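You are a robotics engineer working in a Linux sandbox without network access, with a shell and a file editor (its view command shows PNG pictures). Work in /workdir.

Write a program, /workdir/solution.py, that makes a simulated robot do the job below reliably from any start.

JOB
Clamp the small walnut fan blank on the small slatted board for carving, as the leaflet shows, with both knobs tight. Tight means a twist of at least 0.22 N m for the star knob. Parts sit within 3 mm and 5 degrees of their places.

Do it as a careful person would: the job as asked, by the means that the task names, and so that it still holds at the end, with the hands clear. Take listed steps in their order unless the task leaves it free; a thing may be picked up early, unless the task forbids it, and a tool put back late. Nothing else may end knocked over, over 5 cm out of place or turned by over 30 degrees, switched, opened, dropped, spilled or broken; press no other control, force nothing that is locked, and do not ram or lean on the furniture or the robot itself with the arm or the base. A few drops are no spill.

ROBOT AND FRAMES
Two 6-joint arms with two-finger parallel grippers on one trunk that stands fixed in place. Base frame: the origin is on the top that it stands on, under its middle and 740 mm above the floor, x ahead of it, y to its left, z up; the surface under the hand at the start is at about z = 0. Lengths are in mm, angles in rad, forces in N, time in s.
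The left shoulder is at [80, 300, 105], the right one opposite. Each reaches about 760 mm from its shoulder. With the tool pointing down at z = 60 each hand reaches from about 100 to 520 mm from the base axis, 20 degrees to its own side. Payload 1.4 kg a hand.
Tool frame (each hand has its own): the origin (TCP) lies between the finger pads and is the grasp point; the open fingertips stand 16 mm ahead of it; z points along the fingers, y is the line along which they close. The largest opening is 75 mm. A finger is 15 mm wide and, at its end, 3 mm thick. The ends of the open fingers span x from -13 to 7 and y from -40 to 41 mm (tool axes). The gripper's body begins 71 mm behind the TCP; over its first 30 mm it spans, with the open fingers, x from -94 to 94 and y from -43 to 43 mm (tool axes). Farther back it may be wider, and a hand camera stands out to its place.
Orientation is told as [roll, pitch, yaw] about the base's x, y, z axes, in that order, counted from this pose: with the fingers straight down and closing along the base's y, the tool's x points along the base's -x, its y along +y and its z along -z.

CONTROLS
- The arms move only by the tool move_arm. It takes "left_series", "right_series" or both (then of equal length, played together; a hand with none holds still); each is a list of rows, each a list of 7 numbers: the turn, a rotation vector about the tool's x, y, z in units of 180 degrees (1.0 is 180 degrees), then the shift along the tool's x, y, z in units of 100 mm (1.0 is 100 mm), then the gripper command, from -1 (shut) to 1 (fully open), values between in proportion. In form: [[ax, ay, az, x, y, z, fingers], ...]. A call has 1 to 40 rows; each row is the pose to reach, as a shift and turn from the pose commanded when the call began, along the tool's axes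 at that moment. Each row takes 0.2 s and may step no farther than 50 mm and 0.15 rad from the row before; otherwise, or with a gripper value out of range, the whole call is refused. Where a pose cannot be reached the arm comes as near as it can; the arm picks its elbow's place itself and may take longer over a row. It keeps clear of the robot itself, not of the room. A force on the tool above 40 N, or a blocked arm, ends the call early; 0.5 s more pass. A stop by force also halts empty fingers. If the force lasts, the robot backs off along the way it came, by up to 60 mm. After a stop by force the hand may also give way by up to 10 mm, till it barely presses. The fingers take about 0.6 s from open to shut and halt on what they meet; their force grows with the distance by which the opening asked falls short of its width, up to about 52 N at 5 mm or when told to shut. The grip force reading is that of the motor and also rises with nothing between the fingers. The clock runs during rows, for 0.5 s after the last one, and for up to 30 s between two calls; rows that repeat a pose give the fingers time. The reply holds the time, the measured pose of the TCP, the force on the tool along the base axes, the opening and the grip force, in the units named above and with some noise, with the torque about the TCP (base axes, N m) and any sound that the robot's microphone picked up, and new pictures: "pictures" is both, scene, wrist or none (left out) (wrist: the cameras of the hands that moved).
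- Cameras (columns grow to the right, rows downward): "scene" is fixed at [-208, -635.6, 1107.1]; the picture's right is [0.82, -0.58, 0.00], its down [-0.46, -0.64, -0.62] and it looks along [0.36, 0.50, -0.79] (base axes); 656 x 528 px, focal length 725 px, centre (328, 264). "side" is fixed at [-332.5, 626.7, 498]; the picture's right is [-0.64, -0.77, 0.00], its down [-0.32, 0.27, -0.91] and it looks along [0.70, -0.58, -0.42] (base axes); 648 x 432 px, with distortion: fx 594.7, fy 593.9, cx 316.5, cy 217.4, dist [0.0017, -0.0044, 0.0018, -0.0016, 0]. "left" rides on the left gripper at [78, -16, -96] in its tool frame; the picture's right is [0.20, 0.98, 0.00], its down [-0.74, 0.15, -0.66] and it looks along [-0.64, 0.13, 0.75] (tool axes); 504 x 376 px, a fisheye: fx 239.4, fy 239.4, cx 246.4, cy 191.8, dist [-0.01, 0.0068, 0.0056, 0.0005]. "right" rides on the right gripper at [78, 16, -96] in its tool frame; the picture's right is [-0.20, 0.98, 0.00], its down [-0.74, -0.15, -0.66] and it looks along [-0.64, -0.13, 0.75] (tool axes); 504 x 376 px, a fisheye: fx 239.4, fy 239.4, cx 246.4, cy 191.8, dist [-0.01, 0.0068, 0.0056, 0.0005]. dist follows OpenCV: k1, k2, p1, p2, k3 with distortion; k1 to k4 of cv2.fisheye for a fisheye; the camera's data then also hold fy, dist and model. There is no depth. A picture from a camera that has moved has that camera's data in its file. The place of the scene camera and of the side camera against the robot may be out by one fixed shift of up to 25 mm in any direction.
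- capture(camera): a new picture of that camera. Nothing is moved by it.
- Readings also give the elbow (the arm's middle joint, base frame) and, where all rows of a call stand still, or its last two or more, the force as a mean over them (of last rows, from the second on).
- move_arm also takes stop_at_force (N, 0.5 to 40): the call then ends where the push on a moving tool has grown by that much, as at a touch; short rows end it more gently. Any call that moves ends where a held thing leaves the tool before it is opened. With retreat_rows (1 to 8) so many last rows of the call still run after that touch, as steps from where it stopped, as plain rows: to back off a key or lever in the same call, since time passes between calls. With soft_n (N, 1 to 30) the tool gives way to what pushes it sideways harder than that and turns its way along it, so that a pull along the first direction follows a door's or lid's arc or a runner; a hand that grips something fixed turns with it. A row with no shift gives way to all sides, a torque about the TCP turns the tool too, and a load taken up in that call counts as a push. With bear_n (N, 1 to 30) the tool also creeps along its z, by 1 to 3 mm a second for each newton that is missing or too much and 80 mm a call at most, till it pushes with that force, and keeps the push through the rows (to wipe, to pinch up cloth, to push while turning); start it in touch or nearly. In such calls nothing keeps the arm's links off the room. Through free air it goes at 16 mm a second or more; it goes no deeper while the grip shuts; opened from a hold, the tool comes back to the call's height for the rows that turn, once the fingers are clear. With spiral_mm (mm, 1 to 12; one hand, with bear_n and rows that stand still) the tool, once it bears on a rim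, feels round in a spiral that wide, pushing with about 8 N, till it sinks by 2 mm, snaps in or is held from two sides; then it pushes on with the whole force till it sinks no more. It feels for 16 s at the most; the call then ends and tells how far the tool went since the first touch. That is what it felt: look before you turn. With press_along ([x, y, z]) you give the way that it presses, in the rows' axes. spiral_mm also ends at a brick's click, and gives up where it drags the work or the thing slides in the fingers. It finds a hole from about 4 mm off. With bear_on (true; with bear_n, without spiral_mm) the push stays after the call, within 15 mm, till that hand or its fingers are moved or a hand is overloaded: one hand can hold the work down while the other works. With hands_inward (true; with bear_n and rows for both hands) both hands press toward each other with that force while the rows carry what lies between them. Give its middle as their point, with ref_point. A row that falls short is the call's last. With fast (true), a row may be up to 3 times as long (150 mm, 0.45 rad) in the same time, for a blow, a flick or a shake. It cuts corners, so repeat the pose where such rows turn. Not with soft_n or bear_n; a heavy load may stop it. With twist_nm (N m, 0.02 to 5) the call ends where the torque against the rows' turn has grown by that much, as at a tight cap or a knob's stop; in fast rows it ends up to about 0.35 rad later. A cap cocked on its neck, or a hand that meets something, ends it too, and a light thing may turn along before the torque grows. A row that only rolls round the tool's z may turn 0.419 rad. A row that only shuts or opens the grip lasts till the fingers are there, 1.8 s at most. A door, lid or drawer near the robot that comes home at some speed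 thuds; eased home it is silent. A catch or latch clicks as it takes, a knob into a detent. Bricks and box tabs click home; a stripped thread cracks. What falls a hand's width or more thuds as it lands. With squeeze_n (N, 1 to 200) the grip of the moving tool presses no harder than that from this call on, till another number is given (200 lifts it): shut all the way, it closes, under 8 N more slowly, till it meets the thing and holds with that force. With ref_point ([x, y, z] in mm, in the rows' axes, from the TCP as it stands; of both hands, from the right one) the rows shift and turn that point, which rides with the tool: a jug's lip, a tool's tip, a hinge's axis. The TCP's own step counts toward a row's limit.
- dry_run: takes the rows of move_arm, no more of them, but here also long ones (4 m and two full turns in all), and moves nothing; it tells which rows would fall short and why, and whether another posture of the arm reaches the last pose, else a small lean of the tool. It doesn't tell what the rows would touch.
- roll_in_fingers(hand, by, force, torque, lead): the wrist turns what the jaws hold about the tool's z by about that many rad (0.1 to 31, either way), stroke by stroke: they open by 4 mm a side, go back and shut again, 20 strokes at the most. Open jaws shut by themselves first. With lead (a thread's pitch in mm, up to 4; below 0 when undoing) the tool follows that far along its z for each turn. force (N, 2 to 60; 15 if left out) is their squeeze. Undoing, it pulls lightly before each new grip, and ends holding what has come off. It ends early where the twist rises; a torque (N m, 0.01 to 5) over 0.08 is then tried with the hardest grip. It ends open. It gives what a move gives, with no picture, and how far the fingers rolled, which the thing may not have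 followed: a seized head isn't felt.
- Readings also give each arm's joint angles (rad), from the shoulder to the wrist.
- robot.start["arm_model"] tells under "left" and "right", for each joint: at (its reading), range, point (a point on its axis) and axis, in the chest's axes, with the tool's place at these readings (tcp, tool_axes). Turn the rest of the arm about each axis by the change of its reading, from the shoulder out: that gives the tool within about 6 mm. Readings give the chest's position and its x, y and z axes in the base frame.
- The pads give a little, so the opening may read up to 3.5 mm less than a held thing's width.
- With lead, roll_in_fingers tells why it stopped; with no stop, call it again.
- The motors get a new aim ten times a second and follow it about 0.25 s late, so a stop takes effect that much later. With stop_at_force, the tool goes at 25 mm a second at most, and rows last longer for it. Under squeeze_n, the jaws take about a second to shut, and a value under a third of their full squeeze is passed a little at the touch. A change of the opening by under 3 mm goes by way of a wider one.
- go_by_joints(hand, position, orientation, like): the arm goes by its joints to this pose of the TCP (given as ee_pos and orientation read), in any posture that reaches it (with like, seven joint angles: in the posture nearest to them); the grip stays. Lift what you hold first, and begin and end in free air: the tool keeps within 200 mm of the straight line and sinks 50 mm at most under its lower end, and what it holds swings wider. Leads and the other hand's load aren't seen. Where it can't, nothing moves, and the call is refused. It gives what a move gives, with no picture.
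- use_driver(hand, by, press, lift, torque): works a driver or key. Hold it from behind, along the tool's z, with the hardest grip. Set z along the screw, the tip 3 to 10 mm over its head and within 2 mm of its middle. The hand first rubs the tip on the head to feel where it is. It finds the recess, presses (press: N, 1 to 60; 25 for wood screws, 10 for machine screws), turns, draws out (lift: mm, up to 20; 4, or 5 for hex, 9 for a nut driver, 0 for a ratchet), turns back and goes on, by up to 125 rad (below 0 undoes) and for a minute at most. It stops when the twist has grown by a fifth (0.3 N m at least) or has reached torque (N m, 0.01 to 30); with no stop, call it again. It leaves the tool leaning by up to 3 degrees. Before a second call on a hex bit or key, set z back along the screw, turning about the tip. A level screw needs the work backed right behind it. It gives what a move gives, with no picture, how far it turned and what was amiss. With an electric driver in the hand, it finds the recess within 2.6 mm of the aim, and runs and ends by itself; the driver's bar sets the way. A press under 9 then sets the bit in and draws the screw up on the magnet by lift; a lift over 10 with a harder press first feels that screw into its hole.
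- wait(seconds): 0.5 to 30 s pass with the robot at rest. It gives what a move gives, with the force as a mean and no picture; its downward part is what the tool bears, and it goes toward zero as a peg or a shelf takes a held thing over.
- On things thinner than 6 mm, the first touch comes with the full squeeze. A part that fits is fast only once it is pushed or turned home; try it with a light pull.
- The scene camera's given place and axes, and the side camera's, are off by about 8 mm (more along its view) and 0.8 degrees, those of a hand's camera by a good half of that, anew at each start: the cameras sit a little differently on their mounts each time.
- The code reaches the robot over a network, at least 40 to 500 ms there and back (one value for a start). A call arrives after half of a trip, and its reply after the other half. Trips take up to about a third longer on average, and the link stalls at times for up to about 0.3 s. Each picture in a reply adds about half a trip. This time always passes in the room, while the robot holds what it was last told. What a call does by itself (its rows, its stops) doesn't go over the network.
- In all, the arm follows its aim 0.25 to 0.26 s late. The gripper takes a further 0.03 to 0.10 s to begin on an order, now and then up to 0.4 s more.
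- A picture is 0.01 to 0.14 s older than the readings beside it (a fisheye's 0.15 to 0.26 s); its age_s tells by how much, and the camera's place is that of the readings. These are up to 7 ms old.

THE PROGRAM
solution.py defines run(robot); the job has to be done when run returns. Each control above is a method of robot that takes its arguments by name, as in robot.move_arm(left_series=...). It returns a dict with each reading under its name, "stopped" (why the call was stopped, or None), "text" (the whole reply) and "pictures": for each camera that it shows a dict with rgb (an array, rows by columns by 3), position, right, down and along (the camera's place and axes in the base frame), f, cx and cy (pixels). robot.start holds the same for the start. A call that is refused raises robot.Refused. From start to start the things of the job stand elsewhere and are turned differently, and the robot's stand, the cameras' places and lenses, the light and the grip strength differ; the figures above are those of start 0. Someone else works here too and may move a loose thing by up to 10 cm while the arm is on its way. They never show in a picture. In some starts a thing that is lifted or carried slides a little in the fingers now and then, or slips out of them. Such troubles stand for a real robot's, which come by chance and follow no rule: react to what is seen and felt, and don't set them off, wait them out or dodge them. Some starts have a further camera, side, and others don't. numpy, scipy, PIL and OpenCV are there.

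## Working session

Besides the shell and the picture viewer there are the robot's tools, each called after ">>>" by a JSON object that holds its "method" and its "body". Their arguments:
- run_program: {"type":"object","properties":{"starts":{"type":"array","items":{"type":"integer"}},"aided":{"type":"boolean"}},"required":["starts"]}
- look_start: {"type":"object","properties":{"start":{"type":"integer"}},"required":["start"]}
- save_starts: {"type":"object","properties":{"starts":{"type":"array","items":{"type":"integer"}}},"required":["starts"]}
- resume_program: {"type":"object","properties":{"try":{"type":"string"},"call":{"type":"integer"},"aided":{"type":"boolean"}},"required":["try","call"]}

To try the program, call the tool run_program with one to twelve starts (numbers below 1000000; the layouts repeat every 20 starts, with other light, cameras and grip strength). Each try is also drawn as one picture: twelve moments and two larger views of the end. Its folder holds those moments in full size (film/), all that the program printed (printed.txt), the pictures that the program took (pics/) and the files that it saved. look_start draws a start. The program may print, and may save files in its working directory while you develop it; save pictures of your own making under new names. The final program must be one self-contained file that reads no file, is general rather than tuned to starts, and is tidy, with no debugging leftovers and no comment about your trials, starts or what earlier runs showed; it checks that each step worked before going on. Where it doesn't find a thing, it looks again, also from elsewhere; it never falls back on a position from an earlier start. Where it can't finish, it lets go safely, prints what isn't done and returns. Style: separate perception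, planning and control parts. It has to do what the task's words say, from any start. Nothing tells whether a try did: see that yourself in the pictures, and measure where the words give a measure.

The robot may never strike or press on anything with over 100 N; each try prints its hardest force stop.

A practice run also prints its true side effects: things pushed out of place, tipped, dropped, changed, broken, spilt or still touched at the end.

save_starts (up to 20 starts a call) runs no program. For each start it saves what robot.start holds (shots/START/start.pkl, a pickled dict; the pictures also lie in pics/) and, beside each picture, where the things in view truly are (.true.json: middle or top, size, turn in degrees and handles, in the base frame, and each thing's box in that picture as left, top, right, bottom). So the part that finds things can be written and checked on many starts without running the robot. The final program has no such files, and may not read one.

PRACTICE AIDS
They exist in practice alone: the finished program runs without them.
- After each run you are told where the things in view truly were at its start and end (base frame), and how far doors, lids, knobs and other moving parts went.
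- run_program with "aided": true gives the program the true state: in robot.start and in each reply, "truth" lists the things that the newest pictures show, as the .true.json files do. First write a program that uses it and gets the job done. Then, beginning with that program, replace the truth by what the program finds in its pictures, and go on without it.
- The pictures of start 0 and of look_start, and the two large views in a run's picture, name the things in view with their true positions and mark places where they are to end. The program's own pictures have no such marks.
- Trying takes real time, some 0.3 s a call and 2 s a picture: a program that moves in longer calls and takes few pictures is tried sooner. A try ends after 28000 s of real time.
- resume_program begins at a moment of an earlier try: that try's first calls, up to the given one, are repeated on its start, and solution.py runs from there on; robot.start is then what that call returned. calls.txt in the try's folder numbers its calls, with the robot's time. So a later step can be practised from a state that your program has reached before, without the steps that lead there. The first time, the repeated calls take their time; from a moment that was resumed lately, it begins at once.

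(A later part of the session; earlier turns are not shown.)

```bash
cd /workdir && wc -l src/*.py exp/*.py && ls runs
```

```text
   135 src/a_geometry.py
   320 src/b_models.py
   231 src/c_vision.py
   177 src/d_calibration.py
   338 src/e_finding.py
    70 src/f_routes.py
   202 src/g_grasps.py
   154 src/h_control.py
   196 src/i_survey.py
   221 src/j_handling.py
   147 src/k_job.py
    21 exp/base.py
    76 exp/bfit.py
    37 exp/cal.py
    19 exp/cal2.py
    24 exp/cam0.py
    58 exp/dev.py
    29 exp/e1.py
    17 exp/e2.py
     8 exp/ed.py
    24 exp/fake.py
    68 exp/harness.py
    12 exp/poses.py
    27 exp/prep.py
    75 exp/trial1.py
    99 exp/trial2.py
    16 exp/truecam.py
    31 exp/vis.py
  2832 total
002_start2
003_start0
004_start0
004_start12
004_start13
004_start18
004_start5
004_start8
005_start0
005_start14
006_start0
006_start14
007_start17
007_start9
008_start17
009_start17
010_start17
011_start17
011_start9
012_start0
012_start18
012_start5
012_start9
```

```bash
cd /workdir && cat src/a_geometry.py src/b_models.py
```

```text
import itertools
from dataclasses import dataclass
from functools import cache, cached_property, partial

import cv2
import numpy as np
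from scipy import ndimage
from scipy.spatial import ConvexHull
from scipy.spatial.transform import Rotation

# =============================================================================
# Geometry: rigid poses and the arms' kinematics (mm, rad)
# =============================================================================

HANDS = ("left", "right")
SIDE = {"left": 1.0, "right": -1.0}
EX, EY, EZ = np.eye(3)
TOOL_DOWN = np.diag([-1.0, 1.0, -1.0])


def unit(v):
    v = np.asarray(v, float)
    return v / np.maximum(np.linalg.norm(v, axis=-1, keepdims=True), 1e-12)


def wrap(angle, period=2 * np.pi):
    return (angle + period / 2) % period - period / 2


def rot(vector):
    return cv2.Rodrigues(np.asarray(vector, float))[0]


def rotvec(R):
    return Rotation.from_matrix(R[:3, :3]).as_rotvec()


def frame(R=None, p=(0, 0, 0)):
    T = np.eye(4)
    if R is not None:
        T[:3, :3] = R
    T[:3, 3] = p
    return T


def inv(T):
    return frame(T[:3, :3].T, -T[:3, :3].T @ T[:3, 3])


def apply(T, points):
    return np.asarray(points, float) @ T[:3, :3].T + T[:3, 3]


def flat_pose(x, y, yaw, z=0.0):
    return frame(rot(EZ * yaw), (x, y, z))


def yaw_of(T):
    return np.arctan2(T[1, 0], T[0, 0])


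def shifted(T, shift):
    return frame(T[:3, :3], T[:3, 3] + shift)


def angle_between(a, b):
    return np.arccos(np.clip(unit(a) @ unit(b), -1, 1))


def step_pose(step):
    """The pose for a small step: three shifts, then a rotation vector."""
    return frame(rot(step[3:6]), step[:3])


def pose_step(T):
    return np.r_[T[:3, 3], rotvec(T)]


def carry_step(T):
    """The matrix that carries a small step from the frame T into its parent."""
    R = T[:3, :3]
    return np.block([[R, np.cross(T[:3, 3], R.T).T], [np.zeros((3, 3)), R]])


def tool_pose(position, angles):
    return frame(Rotation.from_euler("xyz", angles).as_matrix() @ TOOL_DOWN, position)


def tool_angles(T):
    return Rotation.from_matrix(T[:3, :3] @ TOOL_DOWN).as_euler("xyz")


ARM_BASE = {hand: np.array([60.0, 300.0 * SIDE[hand], 105.0]) for hand in HANDS}
SHOULDER_OUT, UPPER_ARM, FOREARM, FOREARM_BEND = 20.0, 264.0, 252.24, 0.24017
WRIST_LINK, TOOL_OFFSET = 74.0, np.array([44.0, 0.0, 166.2])
JOINT_LOW = np.array([-2.58, -1.535, 0.035, -1.535, -1.535, -2.059])
JOINT_HIGH = np.array([2.58, 2.059, 3.054, 1.535, 1.535, 2.059])


def link_frames(hand, q):
    """The frames after each of the six joints, then the tool's."""
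    steps = (frame(rot(EZ * q[0]), ARM_BASE[hand]),
             frame(rot(EY * q[1]), EX * SHOULDER_OUT),
             frame(rot(EY * q[2]), EZ * UPPER_ARM),
             frame(rot(EY * q[3]), rot(-EY * FOREARM_BEND) @ EZ * FOREARM),
             frame(rot(EX * q[4]), EZ * WRIST_LINK),
             frame(rot(EZ * q[5])),
             frame(None, TOOL_OFFSET))
    frames = [steps[0]]
    for step in steps[1:]:
        frames.append(frames[-1] @ step)
    return frames


def forward(hand, q):
    return link_frames(hand, q)[-1]


def inverse(hand, T):
    """Elbow-up joint angles for one tool pose or many; NaN where the arm is too short."""
    R = T[..., :3, :3]
    x, y, z = np.moveaxis(T[..., :3, 3] - R @ TOOL_OFFSET - ARM_BASE[hand], -1, 0)
    swing = np.arctan2(y, x)
    cos, sin = np.cos(swing)[..., None], np.sin(swing)[..., None]
    ahead, across = cos * R[..., 0, :] + sin * R[..., 1, :], cos * R[..., 1, :] - sin * R[..., 0, :]
    pitch = np.arctan2(ahead[..., 2], R[..., 2, 2]) % (2 * np.pi)
    lean = -np.arcsin(np.clip(across[..., 2], -1, 1))
    roll = np.arctan2(across[..., 0], across[..., 1])
    out = np.hypot(x, y) - SHOULDER_OUT - WRIST_LINK * np.sin(pitch)
    up = z - WRIST_LINK * np.cos(pitch)
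    cosine = (out ** 2 + up ** 2 - UPPER_ARM ** 2 - FOREARM ** 2) / (2 * UPPER_ARM * FOREARM)
    bend = np.arccos(np.where(np.abs(cosine) < 1, cosine, np.nan))
    shoulder = np.arctan2(out, up) - np.arctan2(FOREARM * np.sin(bend), UPPER_ARM + FOREARM * cosine)
    elbow = bend + FOREARM_BEND
    return np.stack([swing, shoulder, elbow, pitch - shoulder - elbow, lean, roll], -1)
from a_geometry import *

# =============================================================================
# Models: the colours and shapes of the things and of the gripper
# =============================================================================

# Bounds of log(R/G), log(B/G) and log brightness, all against the bench top.
MATERIALS = {
    "wood": ((-0.085, 0.12), (-0.17, 0.10), (-1.2, 0.9)),
    "board": ((-0.20, -0.04), (0.13, 0.32), (-2.5, -0.15)),
    "brass": ((-0.10, 0.06), (-0.45, -0.12), (-0.9, 0.9)),
    "walnut": ((-0.02, 0.16), (0.085, 0.25), (-1.9, 0.0)),
    "purple": ((-0.11, 0.25), (0.36, 1.10), (-2.3, 0.3)),
    "amber": ((0.03, 0.40), (-1.80, -0.40), (-1.4, 0.9)),
    "felt": ((-0.33, -0.19), (0.23, 0.38), (-1.2, 0.4)),
    "paper": ((-0.19, -0.08), (0.15, 0.30), (-0.2, 0.9)),
    "green cloth": ((-0.55, -0.25), (0.02, 0.22), (-2.2, 0.1)),
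    "blue cloth": ((-0.80, -0.35), (0.39, 0.80), (-1.8, 0.5)),
    "yellow cloth": ((-0.10, 0.10), (-1.50, -0.25), (-1.4, 0.9)),
}
MATERIAL_NAMES = list(MATERIALS)
MATERIAL_BOUNDS = np.array(list(MATERIALS.values()), np.float32)
SMOOTH, CREASE, PAINTED, GROOVE = range(4)


class Solid:
    """A convex body."""

    def __init__(self, vertices):
        vertices = np.asarray(vertices, float).reshape(-1, 3)
        hull = ConvexHull(vertices)
        self.vertices = vertices[hull.vertices]
        self.planes = np.unique(hull.equations.round(4), axis=0)
        self.centre = (self.vertices.min(0) + self.vertices.max(0)) / 2
        self.radius = np.linalg.norm(self.vertices - self.centre, axis=1).max()

    def distance(self, points):
        """Signed distance; it errs on the short side off edges and corners."""
        return (points @ self.planes[:, :3].T + self.planes[:, 3]).max(-1)

    def skin(self, spacing):
        """Points spread over the surface."""
        mix = np.array([(i, j, 24 - i - j) for i in range(25) for j in range(25 - i)]) / 24
        points = (mix @ self.vertices[ConvexHull(self.vertices).simplices]).reshape(-1, 3)
        points = points[np.argsort(-np.linalg.norm(points - self.centre, axis=1))]
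        return points[np.unique(points // spacing, axis=0, return_index=True)[1]]

    def hides(self, eye, points, margin):
        """Which sight lines pass through the body when it is grown by margin."""
        a = self.planes[:, :3] @ eye + self.planes[:, 3] - margin
        b = points @ self.planes[:, :3].T + self.planes[:, 3] - margin
        crossing = a / np.where(np.abs(a - b) < 1e-9, 1e-9, a - b)
        enter = np.where(a > 0, np.where(b < 0, crossing, 2.0), 0.0).max(1)
        leave = np.where((a <= 0) & (b > 0), crossing, 1.0).min(1)
        return enter < leave


def circle(radius, count=24, centre=(0, 0)):
    angles = np.arange(count) * 2 * np.pi / count
    return np.c_[np.cos(angles), np.sin(angles)] * np.reshape(radius, (-1, 1)) + centre


def rectangle(x0, x1, y0, y1):
    return np.array([[x0, y0], [x1, y0], [x1, y1], [x0, y1]], float)


def at_height(outline, z):
    return np.c_[outline, np.full(len(outline), float(z))]


def prism(outline, z0, z1):
    return np.array([at_height(outline, z0), at_height(outline, z1)])


def box(x0, x1, y0, y1, z0, z1):
    return prism(rectangle(x0, x1, y0, y1), z0, z1)


def turned(profile, count=24):
    return np.array([at_height(circle(radius, count), z) for radius, z in profile])


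class Shape:
    """A rigid thing: convex solids, and sample points on the edges that a camera may see.

    A row of edges holds the point, the tangent, the normals of the two faces that meet
    there, the outward (or darker) direction, the kind of edge and the material.
    """

    def __init__(self):
        self.solids = []
        self.edges = np.zeros((0, 17))

    def _add_edge(self, a, b, normals, outward, kind, material, spacing):
        count = max(1, round(np.linalg.norm(b - a) / spacing))
        points = a + (b - a) * ((np.arange(count)[:, None] + 0.5) / count)
        rest = np.r_[unit(b - a), *normals, unit(outward), kind, MATERIAL_NAMES.index(material)]
        self.edges = np.vstack([self.edges, np.c_[points, np.tile(rest, (count, 1))]])

    def add_body(self, rings, material, spacing, pieces=None):
        """A body through anticlockwise rings, lowest first; pieces if it is not convex."""
        ahead = np.roll(rings, -1, axis=1)
        walls = unit(np.cross(ahead[1:] - rings[:-1], rings[1:] - ahead[:-1]))
        cap = np.broadcast_to(unit(np.cross(rings[0], ahead[0]).sum(0)), rings[:1].shape)
        faces = np.concatenate([-cap, walls, cap])
        for k, i in np.ndindex(rings.shape[:2]):
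            meetings = [(ahead[k, i], faces[k, i], faces[k + 1, i])]
            if k + 1 < len(rings):
                meetings.append((rings[k + 1, i], walls[k, i - 1], walls[k, i]))
            for end, one, other in meetings:
                kind = CREASE if one @ other < 0.5 else SMOOTH
                self._add_edge(rings[k, i], end, (one, other), one + other, kind, material, spacing)
        return self.add_solids(*(pieces or [rings]))

    def add_solids(self, *pieces):
        self.solids += [Solid(piece) for piece in pieces]
        return self

    def add_border(self, path, normal, spacing, kind=PAINTED):
        """A line on a face that is darker on its right-hand side."""
        for a, b in zip(path[:-1], path[1:]):
            self._add_edge(a, b, (normal, normal), np.cross(b - a, normal), kind, "wood", spacing)
        return self

    def add_disc(self, centre, radius, up=1, dark=True):
        """The rim of a dark or light disc on a face that looks up or down."""
        ring = at_height(circle(radius * 1.01, 20, centre[:2]), centre[2])
        return self.add_border(np.vstack([ring, ring[:1]])[::-up if dark else up], EZ * up, 10)

    @cached_property
    def vertices(self):
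        return np.vstack([solid.vertices for solid in self.solids])

    @cached_property
    def centre(self):
        return (self.vertices.min(0) + self.vertices.max(0)) / 2

    @cached_property
    def radius(self):
        return np.linalg.norm(self.vertices - self.centre, axis=1).max()

    def distance(self, points):
        return np.min([solid.distance(points) for solid in self.solids], axis=0)

    def hides(self, eye, points, margin):
        return np.any([solid.hides(eye, points, margin) for solid in self.solids], axis=0)

    def edges_seen_from(self, eye):
        """The edge rows in sight, and which of them lie on an outline."""
        sight = unit(eye - self.edges[:, :3])
        one, other = (sight * self.edges[:, 6:9]).sum(1), (sight * self.edges[:, 9:12]).sum(1)
        outline = one * other < 0
        inner = (np.minimum(one, other) > 0.2) & (self.edges[:, 15] != SMOOTH)
        index = np.flatnonzero(outline | inner)
        index = index[~self.hides(eye, self.edges[index, :3] + 0.3 * self.edges[index, 12:15]
                                  + 0.3 * sight[index], -0.05)]
        return self.edges[index], outline[index]


# The board's frame: x along the fence, y from the fence toward the bushes, z from the bench.
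BOARD_TOP, FENCE_TOP, STUD_TOP = 27.0, 39.1, 68.5
FENCE_FACE = -55.2
FAN_CENTRE = np.array([0.0, -54.5])
BUSHES = [FAN_CENTRE + 112.9 * np.array([np.sin(a), np.cos(a)]) for a in np.radians([0, -38, 38])]
STUDS = [np.array([-113.2, -23.1]), np.array([113.2, -23.1])]


def board_shape():
    shape = Shape().add_body(box(-160, 160, -88.4, 88.4, 0, BOARD_TOP), "board", 10)
    shape.edges = shape.edges[shape.edges[:, 2] > BOARD_TOP - 1]
    shape.edges[:, 15] = SMOOTH
    shape.add_body(box(-105.1, 105.1, FENCE_FACE - 21.8, FENCE_FACE, BOARD_TOP, FENCE_TOP), "wood", 5)
    for bush in BUSHES:
        shape.add_disc([*bush, BOARD_TOP + 0.7], 12.6, dark=False).add_disc([*bush, BOARD_TOP + 0.7], 7.0)
    for middle in np.arange(-77, 78, 14):
        groove = at_height(rectangle(-148, 148, middle - 3.3, middle + 3.3), BOARD_TOP - 0.2)
        shape.add_border(groove[[1, 0]], EZ, 25, GROOVE).add_border(groove[[3, 2]], EZ, 25, GROOVE)
    return shape.add_solids(*[prism(circle(4.5, 8, stud), BOARD_TOP, STUD_TOP) for stud in STUDS])


DOG_PEG, DOG_LENGTH = 18.0, 38.0


def dog_shape():
    """Its frame lies at the peg's end, with z toward the head."""
    shape = Shape().add_body(turned([(5.4, 0), (6.75, 2), (6.75, DOG_PEG + 1)]), "wood", 2.5)
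    return shape.add_body(turned([(12, DOG_PEG + 0.2), (12, DOG_LENGTH - 2.2), (10.8, DOG_LENGTH)]), "wood", 2.5)


CLAMP_HEIGHT, CLAMP_BAR = 33.7, 11.4


def clamp_shape():
    """Its frame lies under the hole at the level of the heel's sole, with x toward the toe."""
    back, front, toe, half, under = -35.7, -20.3, 45.7, 10.75, CLAMP_HEIGHT - CLAMP_BAR
    side = [(back, 0), (front, 0), (front, under), (toe, under), (toe, CLAMP_HEIGHT), (back, CLAMP_HEIGHT)]
    rings = np.array([[(x, y, z) for x, z in side] for y in (half, -half)], float)
    pieces = [box(back, toe, -half, half, under, CLAMP_HEIGHT), box(back, front, -half, half, 0, under + 1)]
    shape = Shape().add_body(rings, "purple", 4, pieces)
    return shape.add_disc([0, 0, CLAMP_HEIGHT], 4.3).add_disc([0, 0, under], 4.3, up=-1)


KNOB_HUB, KNOB_HEIGHT = 12.8, 26.2


def knob_shape():
    """Its frame lies in the mouth of the thread, with z toward the star and x through a lobe."""
    star, bevel = 16.45 + 1.83 * np.cos(np.arange(48) * np.pi / 4), 1.15
    rings = turned([(star - bevel, KNOB_HUB), (star, KNOB_HUB + bevel),
                    (star, KNOB_HEIGHT - bevel), (star - bevel, KNOB_HEIGHT)], 48)
    spokes = [rings[:, (np.arange(48) - k + 2) % 24 <= 4] for k in (0, 8, 16)]
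    shape = Shape().add_body(rings, "amber", 3, spokes + [rings[:, 4::8]])
    return shape.add_body(turned([(9.1, 0), (9.1, KNOB_HUB + 1)]), "amber", 2.5).add_disc([0, 0, 0], 4, up=-1)


FAN_INNER, FAN_OUTER, FAN_HEIGHT = 44.0, 100.0, 21.7


def fan_shape():
    """Its frame lies on the underside at the centre of the arcs, with y toward their middle."""
    inner, outer, top, angles = FAN_INNER, FAN_OUTER, FAN_HEIGHT, np.linspace(0, np.pi, 49)
    arc = np.c_[np.cos(angles), np.sin(angles)]
    pieces = [prism(np.vstack([arc[k:k + 9:2] * outer, arc[[k, k + 8]] * (inner + 1.6)]), 0, top)
              for k in range(0, 48, 8)]
    return Shape().add_body(prism(np.vstack([arc * outer, arc[::-2] * inner]), 0, top), "walnut", 5, pieces)


TRAY_TOP = 9.0


def tray_shape(half_x, half_y, *blocks):
    shape = Shape().add_body(box(3 - half_x, half_x - 3, 3 - half_y, half_y - 3, TRAY_TOP - 0.1, TRAY_TOP), "felt", 10)
    for block in blocks:
        shape.add_body(block, "wood", 6)
    return shape.add_solids(box(-half_x, half_x, -half_y, half_y, 0, TRAY_TOP - 1))


def leaflet_shape():
    """Its frame lies in the middle of its front foot, with y toward its back."""
    side = [(0, 0), (193, 0), (135, 265)]
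    return Shape().add_body(np.array([[(x, y, z) for y, z in side] for x in (-210, 210)], float), "paper", 10)


FULL_OPENING = 75.0


def finger_pieces(side, opening):
    """A finger in the tool's frame: the tapering blade and the broad root."""
    sections = [(-4, 3, 16.5), (-20, 7, 0), (-40, 16, -20), (-60, 23, -33), (-93, 27, -42), (-93, 28, -60)]
    rings = np.array([at_height(rectangle(back, 7, 0, thick), z) for back, thick, z in sections])
    rings[..., 1] = side * (rings[..., 1] + opening / 2)
    return [rings[:2], rings[1:4], rings[3:]]


def finger_outline():
    """The edges of the open fingers that the hand's camera sees against the room."""
    front = np.c_[np.full(7, 6.5), [3.0, 4.0, 5.5, 6.7, 9.3, 13.65, 17.75], [14, 8, 0, -8, -16, -26, -36]]
    tip = np.array([[5, 0.7, 17.35], [5, 1.5, 17.35]])
    back = np.c_[[-27, -20.8, -13.5, -6], np.zeros(4), [-14, -4, 6, 14]]
    shape = Shape().add_solids(palm_pieces()[1])
    for side, (path, spacing) in itertools.product((1, -1), ((front, 1.5), (tip, 0.25), (back, 1.5))):
        shape.add_border(((path + EY * FULL_OPENING / 2) * [1, side, 1])[::side], unit([1, 0, -1]), spacing)
    return shape


def palm_pieces():
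    return [box(-95, 9, -44, 44, -82, -56), prism(circle(30, 8, (-44, 0)), -195, -80)]


CAMERA_MOUNT = {"left": frame(rot([-0.59962, -0.48808, 1.30386]), (78.3, -16.1, -96.0)),
                "right": frame(rot([-0.51495, -0.63255, 1.69009]), (78.3, 16.1, -96.0))}
BOARD = board_shape()
LEAFLET = leaflet_shape()
TRAYS = (tray_shape(110, 100, box(-85, 85, -88, -54, TRAY_TOP, 28)),
         tray_shape(95, 70, box(-6, 20, 22, 48, TRAY_TOP, 31), box(-6, 20, -48, -22, TRAY_TOP, 31)))


@dataclass(eq=False)
class Kind:
    """One kind of loose part.

    folds counts the turns about its z that look alike, downs are the directions in its frame
    on which it can rest, and places are its poses on the board when the job is done. Coming
    down, it first meets the board's fittings at entry above its place. In each pair of
    settlings, the part set down the first way tips a little and rests the second way.
    """
    name: str
    shape: Shape
    material: str
    folds: int
    downs: tuple
    places: list
    entry: float
    settlings: tuple = ()

    @cached_property
    def spins(self):
        return np.array([flat_pose(0, 0, k * 2 * np.pi / self.folds) for k in range(self.folds)])

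    def resting(self, down):
        """The pose in which it lies that way down on the level z = 0, with its middle over the origin."""
        R = Rotation.align_vectors([-EZ], [down])[0].as_matrix()
        return frame(R, -np.r_[(R @ self.shape.centre)[:2], (self.shape.vertices @ R[2]).min()])

    def headings(self, down, count):
        """The resting pose at count headings, less those that look alike."""
        distinct = count if any(down[:2]) else max(count // self.folds, 1)
        return [flat_pose(0, 0, k * 2 * np.pi / count) @ self.resting(down) for k in range(distinct)]


FREE_THREAD, THREAD_PITCH = STUD_TOP - BOARD_TOP - CLAMP_HEIGHT, 1.25
DOG = Kind("bench dog", dog_shape(), "wood", 24, ((0, 0, -1), (0, 0, 1), (1, 0, 0)),
           [flat_pose(*bush, 0, BOARD_TOP - DOG_PEG) for bush in BUSHES], DOG_PEG, (((1, 0, 0.42), (1, 0, 0)),))
FAN = Kind("fan blank", fan_shape(), "walnut", 1, ((0, 0, -1),), [flat_pose(*FAN_CENTRE, 0, BOARD_TOP)],
           DOG_LENGTH - DOG_PEG)
CLAMP = Kind("clamp", clamp_shape(), "purple", 1, ((0.32, 0, -0.95), (0, 1, 0), (0, -1, 0), (0, 0, 1), (-1, 0, 0)),
             [flat_pose(*stud, yaw, BOARD_TOP) for stud, yaw in zip(STUDS, (0, np.pi))], FREE_THREAD + CLAMP_BAR)
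KNOB = Kind("star knob", knob_shape(), "amber", 6, ((0, 0, -1), (0, 0, 1), (0, 0.88, -0.47), (0, 1, 0)),
            [flat_pose(*stud, 0, BOARD_TOP + CLAMP_HEIGHT) for stud in STUDS], FREE_THREAD,
            (((0, 0.3, -1), (0, 0, -1)), ((0, 1, 0.18), (0, 1, 0))))
```

```bash
cd /workdir && cat src/c_vision.py src/d_calibration.py
```

```text
from b_models import *

# =============================================================================
# Perception: pictures, and fitting shapes to them
# =============================================================================


def sample(image, pixels):
    """Bilinear samples of an image at an array of (column, row) pairs."""
    flat = np.asarray(pixels, np.float32).reshape(-1, 2)
    padded = np.zeros((-(-max(len(flat), 1) // 1000), 1000, 2), np.float32)
    padded.reshape(-1, 2)[:len(flat)] = flat
    values = cv2.remap(image, padded, None, cv2.INTER_LINEAR).reshape(-1, *image.shape[2:])
    return values[:len(flat)].reshape(np.shape(pixels)[:-1] + image.shape[2:])


def log_colour(rgb):
    red, green, blue = np.moveaxis(np.log(rgb + 4), -1, 0)
    return np.stack([red - green, blue - green, green], -1)


def likeness(colour, bounds):
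    """From 0 to 1, how well colours lie within a material's bounds."""
    inside = [np.minimum(colour[..., k] - bounds[..., k, 0], bounds[..., k, 1] - colour[..., k]) / softness
              for k, softness in enumerate((0.04, 0.05, 0.25))]
    return np.clip(np.min(inside, axis=0) + 0.5, 0, 1)


def bench_colour(pictures):
    """The colour of the bench top as one camera renders it."""
    colours = np.concatenate([log_colour(cv2.blur(p["rgb"].astype(np.float32), (3, 3))[::4, ::4]).reshape(-1, 3)
                              for p in pictures])
    warmth = colours[:, 0] - colours[:, 1]
    bright = colours[:, 2] > np.percentile(colours[:, 2], 50)
    return np.median(colours[bright & (warmth > 0.25) & (warmth < 0.9)], axis=0)


class View:
    """One picture of a hand's fisheye camera; pose is the best estimate of where it stood."""

    def __init__(self, hand, picture, joints, swing_lag, opening, bench):
        self.hand, self.picture, self.opening, self.bench = hand, picture, opening, bench
        self.joints, self.swing_lag = joints, swing_lag
        self.mount = CAMERA_MOUNT[hand]
        self.pose = forward(hand, joints) @ self.mount
        self.focal = np.array([picture["f"], picture["fy"]])
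        self.middle = np.array([picture["cx"], picture["cy"]])
        self.size = picture["rgb"].shape[:2]

    @property
    def eye(self):
        return self.pose[:3, 3]

    @property
    def tool(self):
        return self.pose @ inv(self.mount)

    def _bend(self, angle):
        return angle * np.polyval([*self.picture["dist"][::-1], 1], angle ** 2)

    def lens(self, points):
        """The pixels of points given in the camera's frame."""
        across = np.maximum(np.hypot(points[..., 0], points[..., 1]), 1e-9)
        scale = self._bend(np.arctan2(across, points[..., 2])) / across
        return self.middle + self.focal * points[..., :2] * scale[..., None]

    def project(self, points):
        return self.lens(apply(inv(self.pose), points))

    def on_level(self, pixels, z):
        """Where the sight lines through pixels meet a level plane."""
        offset = (np.asarray(pixels, float) - self.middle) / self.focal
        table = np.linspace(0, 1.6, 200)
        angle = np.interp(np.linalg.norm(offset, axis=-1, keepdims=True), self._bend(table), table)
        rays = np.concatenate([unit(offset) * np.sin(angle), np.cos(angle)], -1) @ self.pose[:3, :3].T
        return self.eye + rays * ((z - self.eye[2]) / np.minimum(rays[..., 2:], -0.02))

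    @cached_property
    def image(self):
        return cv2.GaussianBlur(self.picture["rgb"].astype(np.float32), (0, 0), 0.7)

    @cached_property
    def colour(self):
        return log_colour(cv2.GaussianBlur(self.image, (0, 0), 0.6)) - np.float32(self.bench)

    def material(self, *names):
        return np.max([likeness(self.colour, np.float32(MATERIALS[name])) for name in names], axis=0) * self.free

    @cached_property
    def free(self):
        """1 where the picture shows the room, 0 on the gripper and beyond the lens's rim."""
        mask = np.zeros(self.size, np.uint8)
        cv2.circle(mask, tuple(int(c) for c in self.middle), int(self.focal[0] * 1.07), 1, -1)
        mask[[0, -1]] = mask[:, [0, -1]] = 0
        for piece in finger_pieces(1, self.opening) + finger_pieces(-1, self.opening) + palm_pieces()[:1]:
            corners = apply(inv(self.mount), piece.reshape(-1, 3))
            between = (corners[:, None] + corners[None]).reshape(-1, 3) / 2
            cv2.fillConvexPoly(mask, cv2.convexHull(self.lens(between).astype(np.int32)), 0)
        return cv2.erode(mask, np.ones((7, 7), np.uint8)).astype(np.float32)

    @cached_property
    def grain(self):
        """The direction of edges as a doubled-angle vector whose length saturates with contrast."""
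        bright = np.log(self.image + 15)
        gx, gy = (cv2.Sobel(bright, -1, *order) / 8 for order in ((1, 0), (0, 1)))
        vector = np.dstack([(gx * gx - gy * gy).mean(2), (2 * gx * gy).mean(2)])
        vector /= (gx * gx + gy * gy).mean(2, keepdims=True) + 0.022 ** 2
        return cv2.GaussianBlur(vector, (0, 0), 0.6) * self.free[..., None]

    def place(self, pose, mount):
        self.pose = pose
        if np.abs(mount - self.mount).max() > 0.5:
            vars(self).pop("free", None)
            vars(self).pop("grain", None)
        self.mount = mount


@dataclass
class Trace:
    """The edges of a shape as one view should show them."""
    edges: np.ndarray
    outline: np.ndarray
    pixels: np.ndarray
    normals: np.ndarray

    def __getitem__(self, keep):
        return Trace(self.edges[keep], self.outline[keep], self.pixels[keep], self.normals[keep])


def trace(view, shape, pose):
    local = inv(view.pose) @ pose
    eye = inv(local)[:3, 3]
    edges, outline = shape.edges_seen_from(eye)
    points = edges[:, :3]
    beside = points[outline] + 1.5 * edges[outline, 12:15]
    outline[outline] = ~shape.hides(eye, eye + 3 * (beside - eye), 0) if shape.radius < 120 else True
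    pixels, ahead, outward = view.lens(apply(local, np.array([points, points + 0.2 * edges[:, 3:6],
                                                               points + 0.2 * edges[:, 12:15]])))
    normals = unit(ahead - pixels) @ [[0, 1], [-1, 0]]
    normals *= np.sign((normals * (outward - pixels)).sum(1, keepdims=True))
    return Trace(edges, outline, pixels, normals)


def visible_trace(view, shape, pose, others=(), masked=True):
    """The trace without what the gripper or other (shape, pose) pairs cover."""
    full = trace(view, shape, pose)
    keep = sample(view.free, full.pixels) > 0.9 if masked else np.ones(len(full.pixels), bool)
    for other, other_pose in others:
        keep &= ~other.hides(apply(inv(other_pose), view.eye), apply(inv(other_pose) @ pose, full.edges[:, :3]), 1.5)
    return full[keep], keep.sum() / max(len(keep), 1)


def find_edges(view, line, reach):
    """For each point of a trace, the offset (px) of the likeliest edge across it, and its strength."""
    steps = np.arange(-reach - 2.5, reach + 2.6, 0.5)
    across = line.pixels[:, None] + line.normals[:, None] * steps[:, None]
    along = line.normals[:, None] @ [[0, 1], [-1, 0]]
    profile = sum(sample(view.image, across + k * along) for k in (-1, 0, 1)) / 3
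    drop = (profile[:, 3:-5] - profile[:, 5:-3]) / (np.sqrt(profile.mean((1, 2), keepdims=True) + 15) * 11)
    contrast = np.sqrt((drop ** 2).mean(2))
    own = likeness(sample(view.colour, across), MATERIAL_BOUNDS[line.edges[:, 16].astype(int), None])
    fitting = own[:, :-8] * np.where(line.outline[:, None], 1 - 0.6 * own[:, 8:], own[:, 8:])
    marked = line.edges[:, 15] >= PAINTED
    contrast[marked], fitting[marked] = np.maximum(drop[marked].mean(2), 0), 1
    before, here, after = contrast[:, :-2], contrast[:, 1:-1], contrast[:, 2:]
    nearness = np.exp(-0.5 * (steps[5:-5] / reach) ** 2)
    merit = np.sqrt(here) * (here >= before) * (here > after) * (0.1 + fitting[:, 1:-1]) * nearness
    best = np.arange(len(merit)), merit.argmax(1)
    bend = np.minimum(before[best] - 2 * here[best] + after[best], -1e-9)
    offset = steps[5:-5][best[1]] + 0.25 * np.clip((before[best] - after[best]) / bend, -1, 1)
    strength = np.clip(here[best] / 0.02 - 0.4, 0, 1) * (merit[best] > 0) * np.clip(0.3 + 2 * fitting[:, 1:-1][best], 0, 1)
    return offset, strength


@dataclass
class Fit:
    pose: np.ndarray
    quality: float
    coverage: float
    support: float
    information: np.ndarray


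def fit_shape(shape, pose, views, prior, reaches=(5, 4, 3, 2, 2), others=(), slack=0.8, masked=True):
    """Moves a shape until its edges lie on those in the views.

    prior maps a pose to residuals in units of their spread; slack (px) is how far each
    view as a whole may be out. The information refers to a step in the shape's frame.
    """
    drift = np.zeros(2 * len(views))
    for reach in reaches:
        rows, misses, strengths, coverage = [], [], [], []
        for k, view in enumerate(views):
            line, seen = visible_trace(view, shape, pose, others, masked)
            if reach > 2.5:
                line = line[line.edges[:, 15] != GROOVE]
            local, points = inv(view.pose) @ pose, line.edges[:, :3]
            moved = np.array([points + 0.01 * axis for axis in np.eye(3)]
                             + [points + 1e-4 * np.cross(axis, points) for axis in np.eye(3)])
            slope = ((view.lens(apply(local, moved)) - line.pixels) * line.normals).sum(2).T
            block = np.zeros((len(points), 6 + len(drift)))
            block[:, :6] = slope / np.repeat([0.01, 1e-4], 3)
            block[:, 6 + 2 * k:8 + 2 * k] = line.normals
            line.pixels = line.pixels + drift[2 * k:2 * k + 2]
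            offset, strength = find_edges(view, line, reach)
            trust = np.where(line.outline | (line.edges[:, 15] == PAINTED), 1.0, 0.4)
            rows.append(block)
            misses.append(offset)
            strengths.append(np.c_[strength, trust])
            coverage.append(seen)
        A, miss, (strength, trust) = np.vstack(rows), np.concatenate(misses), np.vstack(strengths).T
        base = prior(pose)
        P = np.zeros((len(base) + len(drift), A.shape[1]))
        P[:len(base), :6] = np.array([prior(pose @ step_pose(1e-4 * axis)) - base for axis in np.eye(6)]).T / 1e-4
        P[len(base):, 6:] = np.eye(len(drift)) / slack
        pull = P.T @ np.r_[base, drift / slack]
        step = np.zeros(A.shape[1])
        for scale in (0.6 * reach, 0.35 * reach, 0.22 * reach):
            weight = strength * trust / (1 + ((A @ step - miss) / scale) ** 2) / max(0.8, scale) ** 2
            normal = A.T @ (A * weight[:, None])
            step = np.linalg.solve(normal + P.T @ P + 1e-6 * np.eye(len(step)), A.T @ (weight * miss) - pull)
        pose, drift = pose @ step_pose(step[:6]), drift + step[6:]
    support = (strength * trust * np.exp(-0.5 * ((A @ step - miss) / 0.7) ** 2)).sum()
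    return Fit(pose, support / max(trust.sum(), 10), max(coverage), support, normal[:6, :6])


def near(pose, spread, about=None):
    """A prior that holds a pose near this one; spread is along the axes of the frame `about`."""
    link = np.eye(4) if about is None else inv(pose) @ about
    home = inv(pose @ link)
    return lambda other: pose_step(home @ other @ link) / spread
from c_vision import *

# =============================================================================
# Perception: where the arms, their cameras and the board truly are
# =============================================================================

JOINT_AXES = (EZ, EY, EY, EY, EX, EZ)
LINK_MASSES = ((1, (0, 0, 130), 1.2), (2, (-30, 0, 130), 1.0), (3, (0, 0, 50), 0.45),
               (4, (0, 0, 20), 0.4), (5, (10, 0, 80), 0.7))


def gravity_torques(hand, q):
    frames = link_frames(hand, q)
    torques = np.zeros(6)
    for link, centre, mass in LINK_MASSES:
        for joint in range(1, link + 1):
            arm = apply(frames[link], centre) - frames[joint][:3, 3]
            axis = frames[joint][:3, :3] @ JOINT_AXES[joint]
            torques[joint] += 9.81e-3 * mass * (arm[0] * axis[1] - arm[1] * axis[0])
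    return torques


class ArmModel:
    """How an arm departs from its readings.

    The values are four groups of six: the step of its base, its joints' offsets, their give
    (backlash of the first joint, sag of the others) and the step of the camera's mount.
    """

    USUAL = np.r_[0, 0, 0, 0, -0.014, 0, np.zeros(6), -0.002, 0.001, 0.0008, 0.007, 0.0125, 0.0015, np.zeros(6)]
    SPREAD = np.r_[12, 6, 5, 0.005, 0.006, 0.005, np.radians([1, 0.8, 0.7, 2, 2, 2.7]),
                   0.001, 0.001, 0.001, 0.004, 0.005, 0.005, 4, 4, 4, 0.006, 0.006, 0.006]

    def __init__(self, hand):
        self.hand = hand
        self.values = self.USUAL.copy()

    @property
    def base(self):
        origin = frame(None, ARM_BASE[self.hand])
        return origin @ step_pose(self.values[:6]) @ inv(origin)

    @property
    def mount(self):
        return CAMERA_MOUNT[self.hand] @ step_pose(self.values[18:])

    def _strain(self, q, swing_lag):
        return np.r_[swing_lag, gravity_torques(self.hand, q)[1:]]

    def _error(self, q, swing_lag):
        return self.values[6:12] + self.values[12:18] * self._strain(q, swing_lag)

    def tool(self, q, swing_lag=0.0):
        return self.base @ forward(self.hand, q + self._error(q, swing_lag))

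    def rough_joints(self, tools):
        return inverse(self.hand, inv(self.base) @ tools) - self.values[6:12]

    def joints(self, tool, swing_lag=0.0):
        """The readings at which the tool truly has this pose."""
        rough = self.rough_joints(tool)
        return rough + self.values[6:12] - self._error(np.nan_to_num(rough), swing_lag)

    def slopes(self, q, swing_lag, end):
        """How a frame that rides on the tool steps, in its own axes, with the first 18 values."""
        frames = link_frames(self.hand, q + self._error(q, swing_lag))
        back = inv(frames[-1] @ end)
        turns = np.array([carry_step(back @ link)[:, 3:] @ axis for link, axis in zip(frames, JOINT_AXES)]).T
        return np.c_[carry_step(back @ frame(None, ARM_BASE[self.hand])), turns, turns * self._strain(q, swing_lag)]


def root_weight(information, spread):
    """Whitens a measured step that has this information and a further independent spread."""
    covariance = np.linalg.inv(information + 1e-6 * np.eye(6)) + np.diag(np.square(spread))
    return np.linalg.inv(np.linalg.cholesky(covariance))


def board_marks():
    """Points on and around the board, with positive weights where it is dark."""
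    groups = [(at_height(circle(radius, 10, bush), BOARD_TOP), weight)
              for bush in BUSHES for radius, weight in ((9.7, -1.5), (17, 1.5))]
    line = np.linspace(-1, 1, 16)[:, None]
    for half_x, y0, y1, z, weight in ((100, -72, -60, FENCE_TOP, -1), (116, -86, -44, BOARD_TOP + 6, 1),
                                      (150, -80, 80, BOARD_TOP, 0.5), (175, -105, 105, BOARD_TOP / 2, -0.5)):
        corners = at_height(rectangle(-half_x, half_x, y0, y1), z)
        groups += [(((a + b) + (b - a) * line)[::1 if a[1] == b[1] else 2] / 2, weight)
                   for a, b in zip(corners, np.roll(corners, 1, 0))]
    return np.vstack([g for g, _ in groups]), np.concatenate([np.full(len(g), w) for g, w in groups])


def align_board(view, board):
    """The board's pose after a search over all the ways in which the camera may be turned."""
    points, weights = board_marks()
    angles = np.radians(np.arange(-7, 7.1))
    turns = Rotation.from_rotvec(list(itertools.product(angles, angles, angles[1::2]))).as_matrix()
    darkness = cv2.GaussianBlur(2 * view.material("board") - view.free, (0, 0), 1.2)
    scores = sample(darkness, view.lens(apply(inv(view.pose) @ board, points) @ turns.transpose(0, 2, 1))) @ weights
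    return view.pose @ frame(turns[scores.argmax()]) @ inv(view.pose) @ board


@dataclass
class Sighting:
    """The board's pose in the frame of one view's camera."""
    view: View
    board: np.ndarray
    information: np.ndarray
    support: float


def sight_board(view, board, spread, others=(), reaches=(7, 5, 3, 2, 2)):
    fit = fit_shape(BOARD, board, [view], near(board, np.repeat(spread, 3), view.pose), reaches, others, slack=0.01)
    if fit.support < 25 or fit.quality < 0.53:
        return None
    to_board = carry_step(inv(fit.pose) @ view.pose)
    return Sighting(view, inv(view.pose) @ fit.pose, to_board.T @ fit.information @ to_board, fit.support)


class Calibration:
    """Both arms' models and the board's place, fitted to every sighting of the board."""

    def __init__(self, rest_joints):
        self.arms = {hand: ArmModel(hand) for hand in HANDS}
        self.rest_joints = rest_joints
        self.fingers = {}
        self.sightings = []
        self.board = np.eye(4)

    def place(self, view):
        arm = self.arms[view.hand]
        view.place(arm.tool(view.joints, view.swing_lag) @ arm.mount, arm.mount)
        return view

    def measure_mount(self, views):
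        """Finds the open fingers in one hand's views, which tells how its camera sits."""
        blend = np.percentile([view.picture["rgb"] for view in views], 70, axis=0)
        view = View(views[0].hand, dict(views[0].picture, rgb=blend), views[0].joints, 0, FULL_OPENING, views[0].bench)
        view.pose, outline, tool = np.eye(4), finger_outline(), inv(view.mount)
        prior = near(tool, ArmModel.SPREAD[18:], np.eye(4))
        fit = max((fit_shape(outline, shifted(tool, (x, y, 0)), [view], prior, (10, 7, 5, 3, 2), slack=0.01, masked=False)
                   for x, y in itertools.product((-6, 0, 6), repeat=2)), key=lambda fit: fit.support)
        to_tool = carry_step(inv(fit.pose))
        weight = root_weight(to_tool.T @ fit.information @ to_tool, np.repeat([0.2, 0.001], 3))
        self.fingers[view.hand] = fit.pose, weight
        self.solve()

    def _equations(self, tolerance):
        """Yields the hand, the slopes for its values, those for the board and the misses, all whitened."""
        for hand, arm in self.arms.items():
            yield hand, np.diag(1 / arm.SPREAD), 0, (arm.USUAL - arm.values) / arm.SPREAD
            q = self.rest_joints[hand]
            slopes = np.c_[arm.slopes(q, 0, np.eye(4)), np.zeros((6, 6))]
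            yield hand, slopes[:3] / 3, 0, (inv(arm.tool(q)) @ forward(hand, q))[:3, 3] / 3
        for hand, (tool, weight) in self.fingers.items():
            yield hand, np.c_[np.zeros((6, 18)), weight], 0, weight @ pose_step(inv(tool @ self.arms[hand].mount))
        for sighting in self.sightings:
            view = self.place(sighting.view)
            expected = inv(view.pose) @ self.board
            miss = pose_step(expected @ inv(sighting.board))
            weight = root_weight(sighting.information, np.repeat([0.5, 0.002], 3))
            weight /= np.sqrt(1 + np.sum((weight @ miss) ** 2) / tolerance ** 2)
            slopes = np.c_[self.arms[view.hand].slopes(view.joints, view.swing_lag, view.mount), np.eye(6)]
            yield view.hand, weight @ slopes, -weight @ carry_step(expected)[:, [0, 1, 5]], weight @ miss

    def solve(self, tolerances=(5, 5)):
        for tolerance in tolerances:
            rows, misses = [], []
            for hand, slopes, sliding, miss in self._equations(tolerance):
                block = np.zeros((len(miss), 51))
                block[:, 24 * HANDS.index(hand):][:, :24] = slopes
                block[:, 48:] = sliding
                rows.append(block)
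                misses.append(miss)
            A = np.vstack(rows)
            step = np.linalg.solve(A.T @ A + 1e-6 * np.eye(A.shape[1]), A.T @ np.concatenate(misses))
            for arm, change in zip(self.arms.values(), step[:48].reshape(2, 24)):
                arm.values += change
            self.board = self.board @ flat_pose(*step[48:])
```

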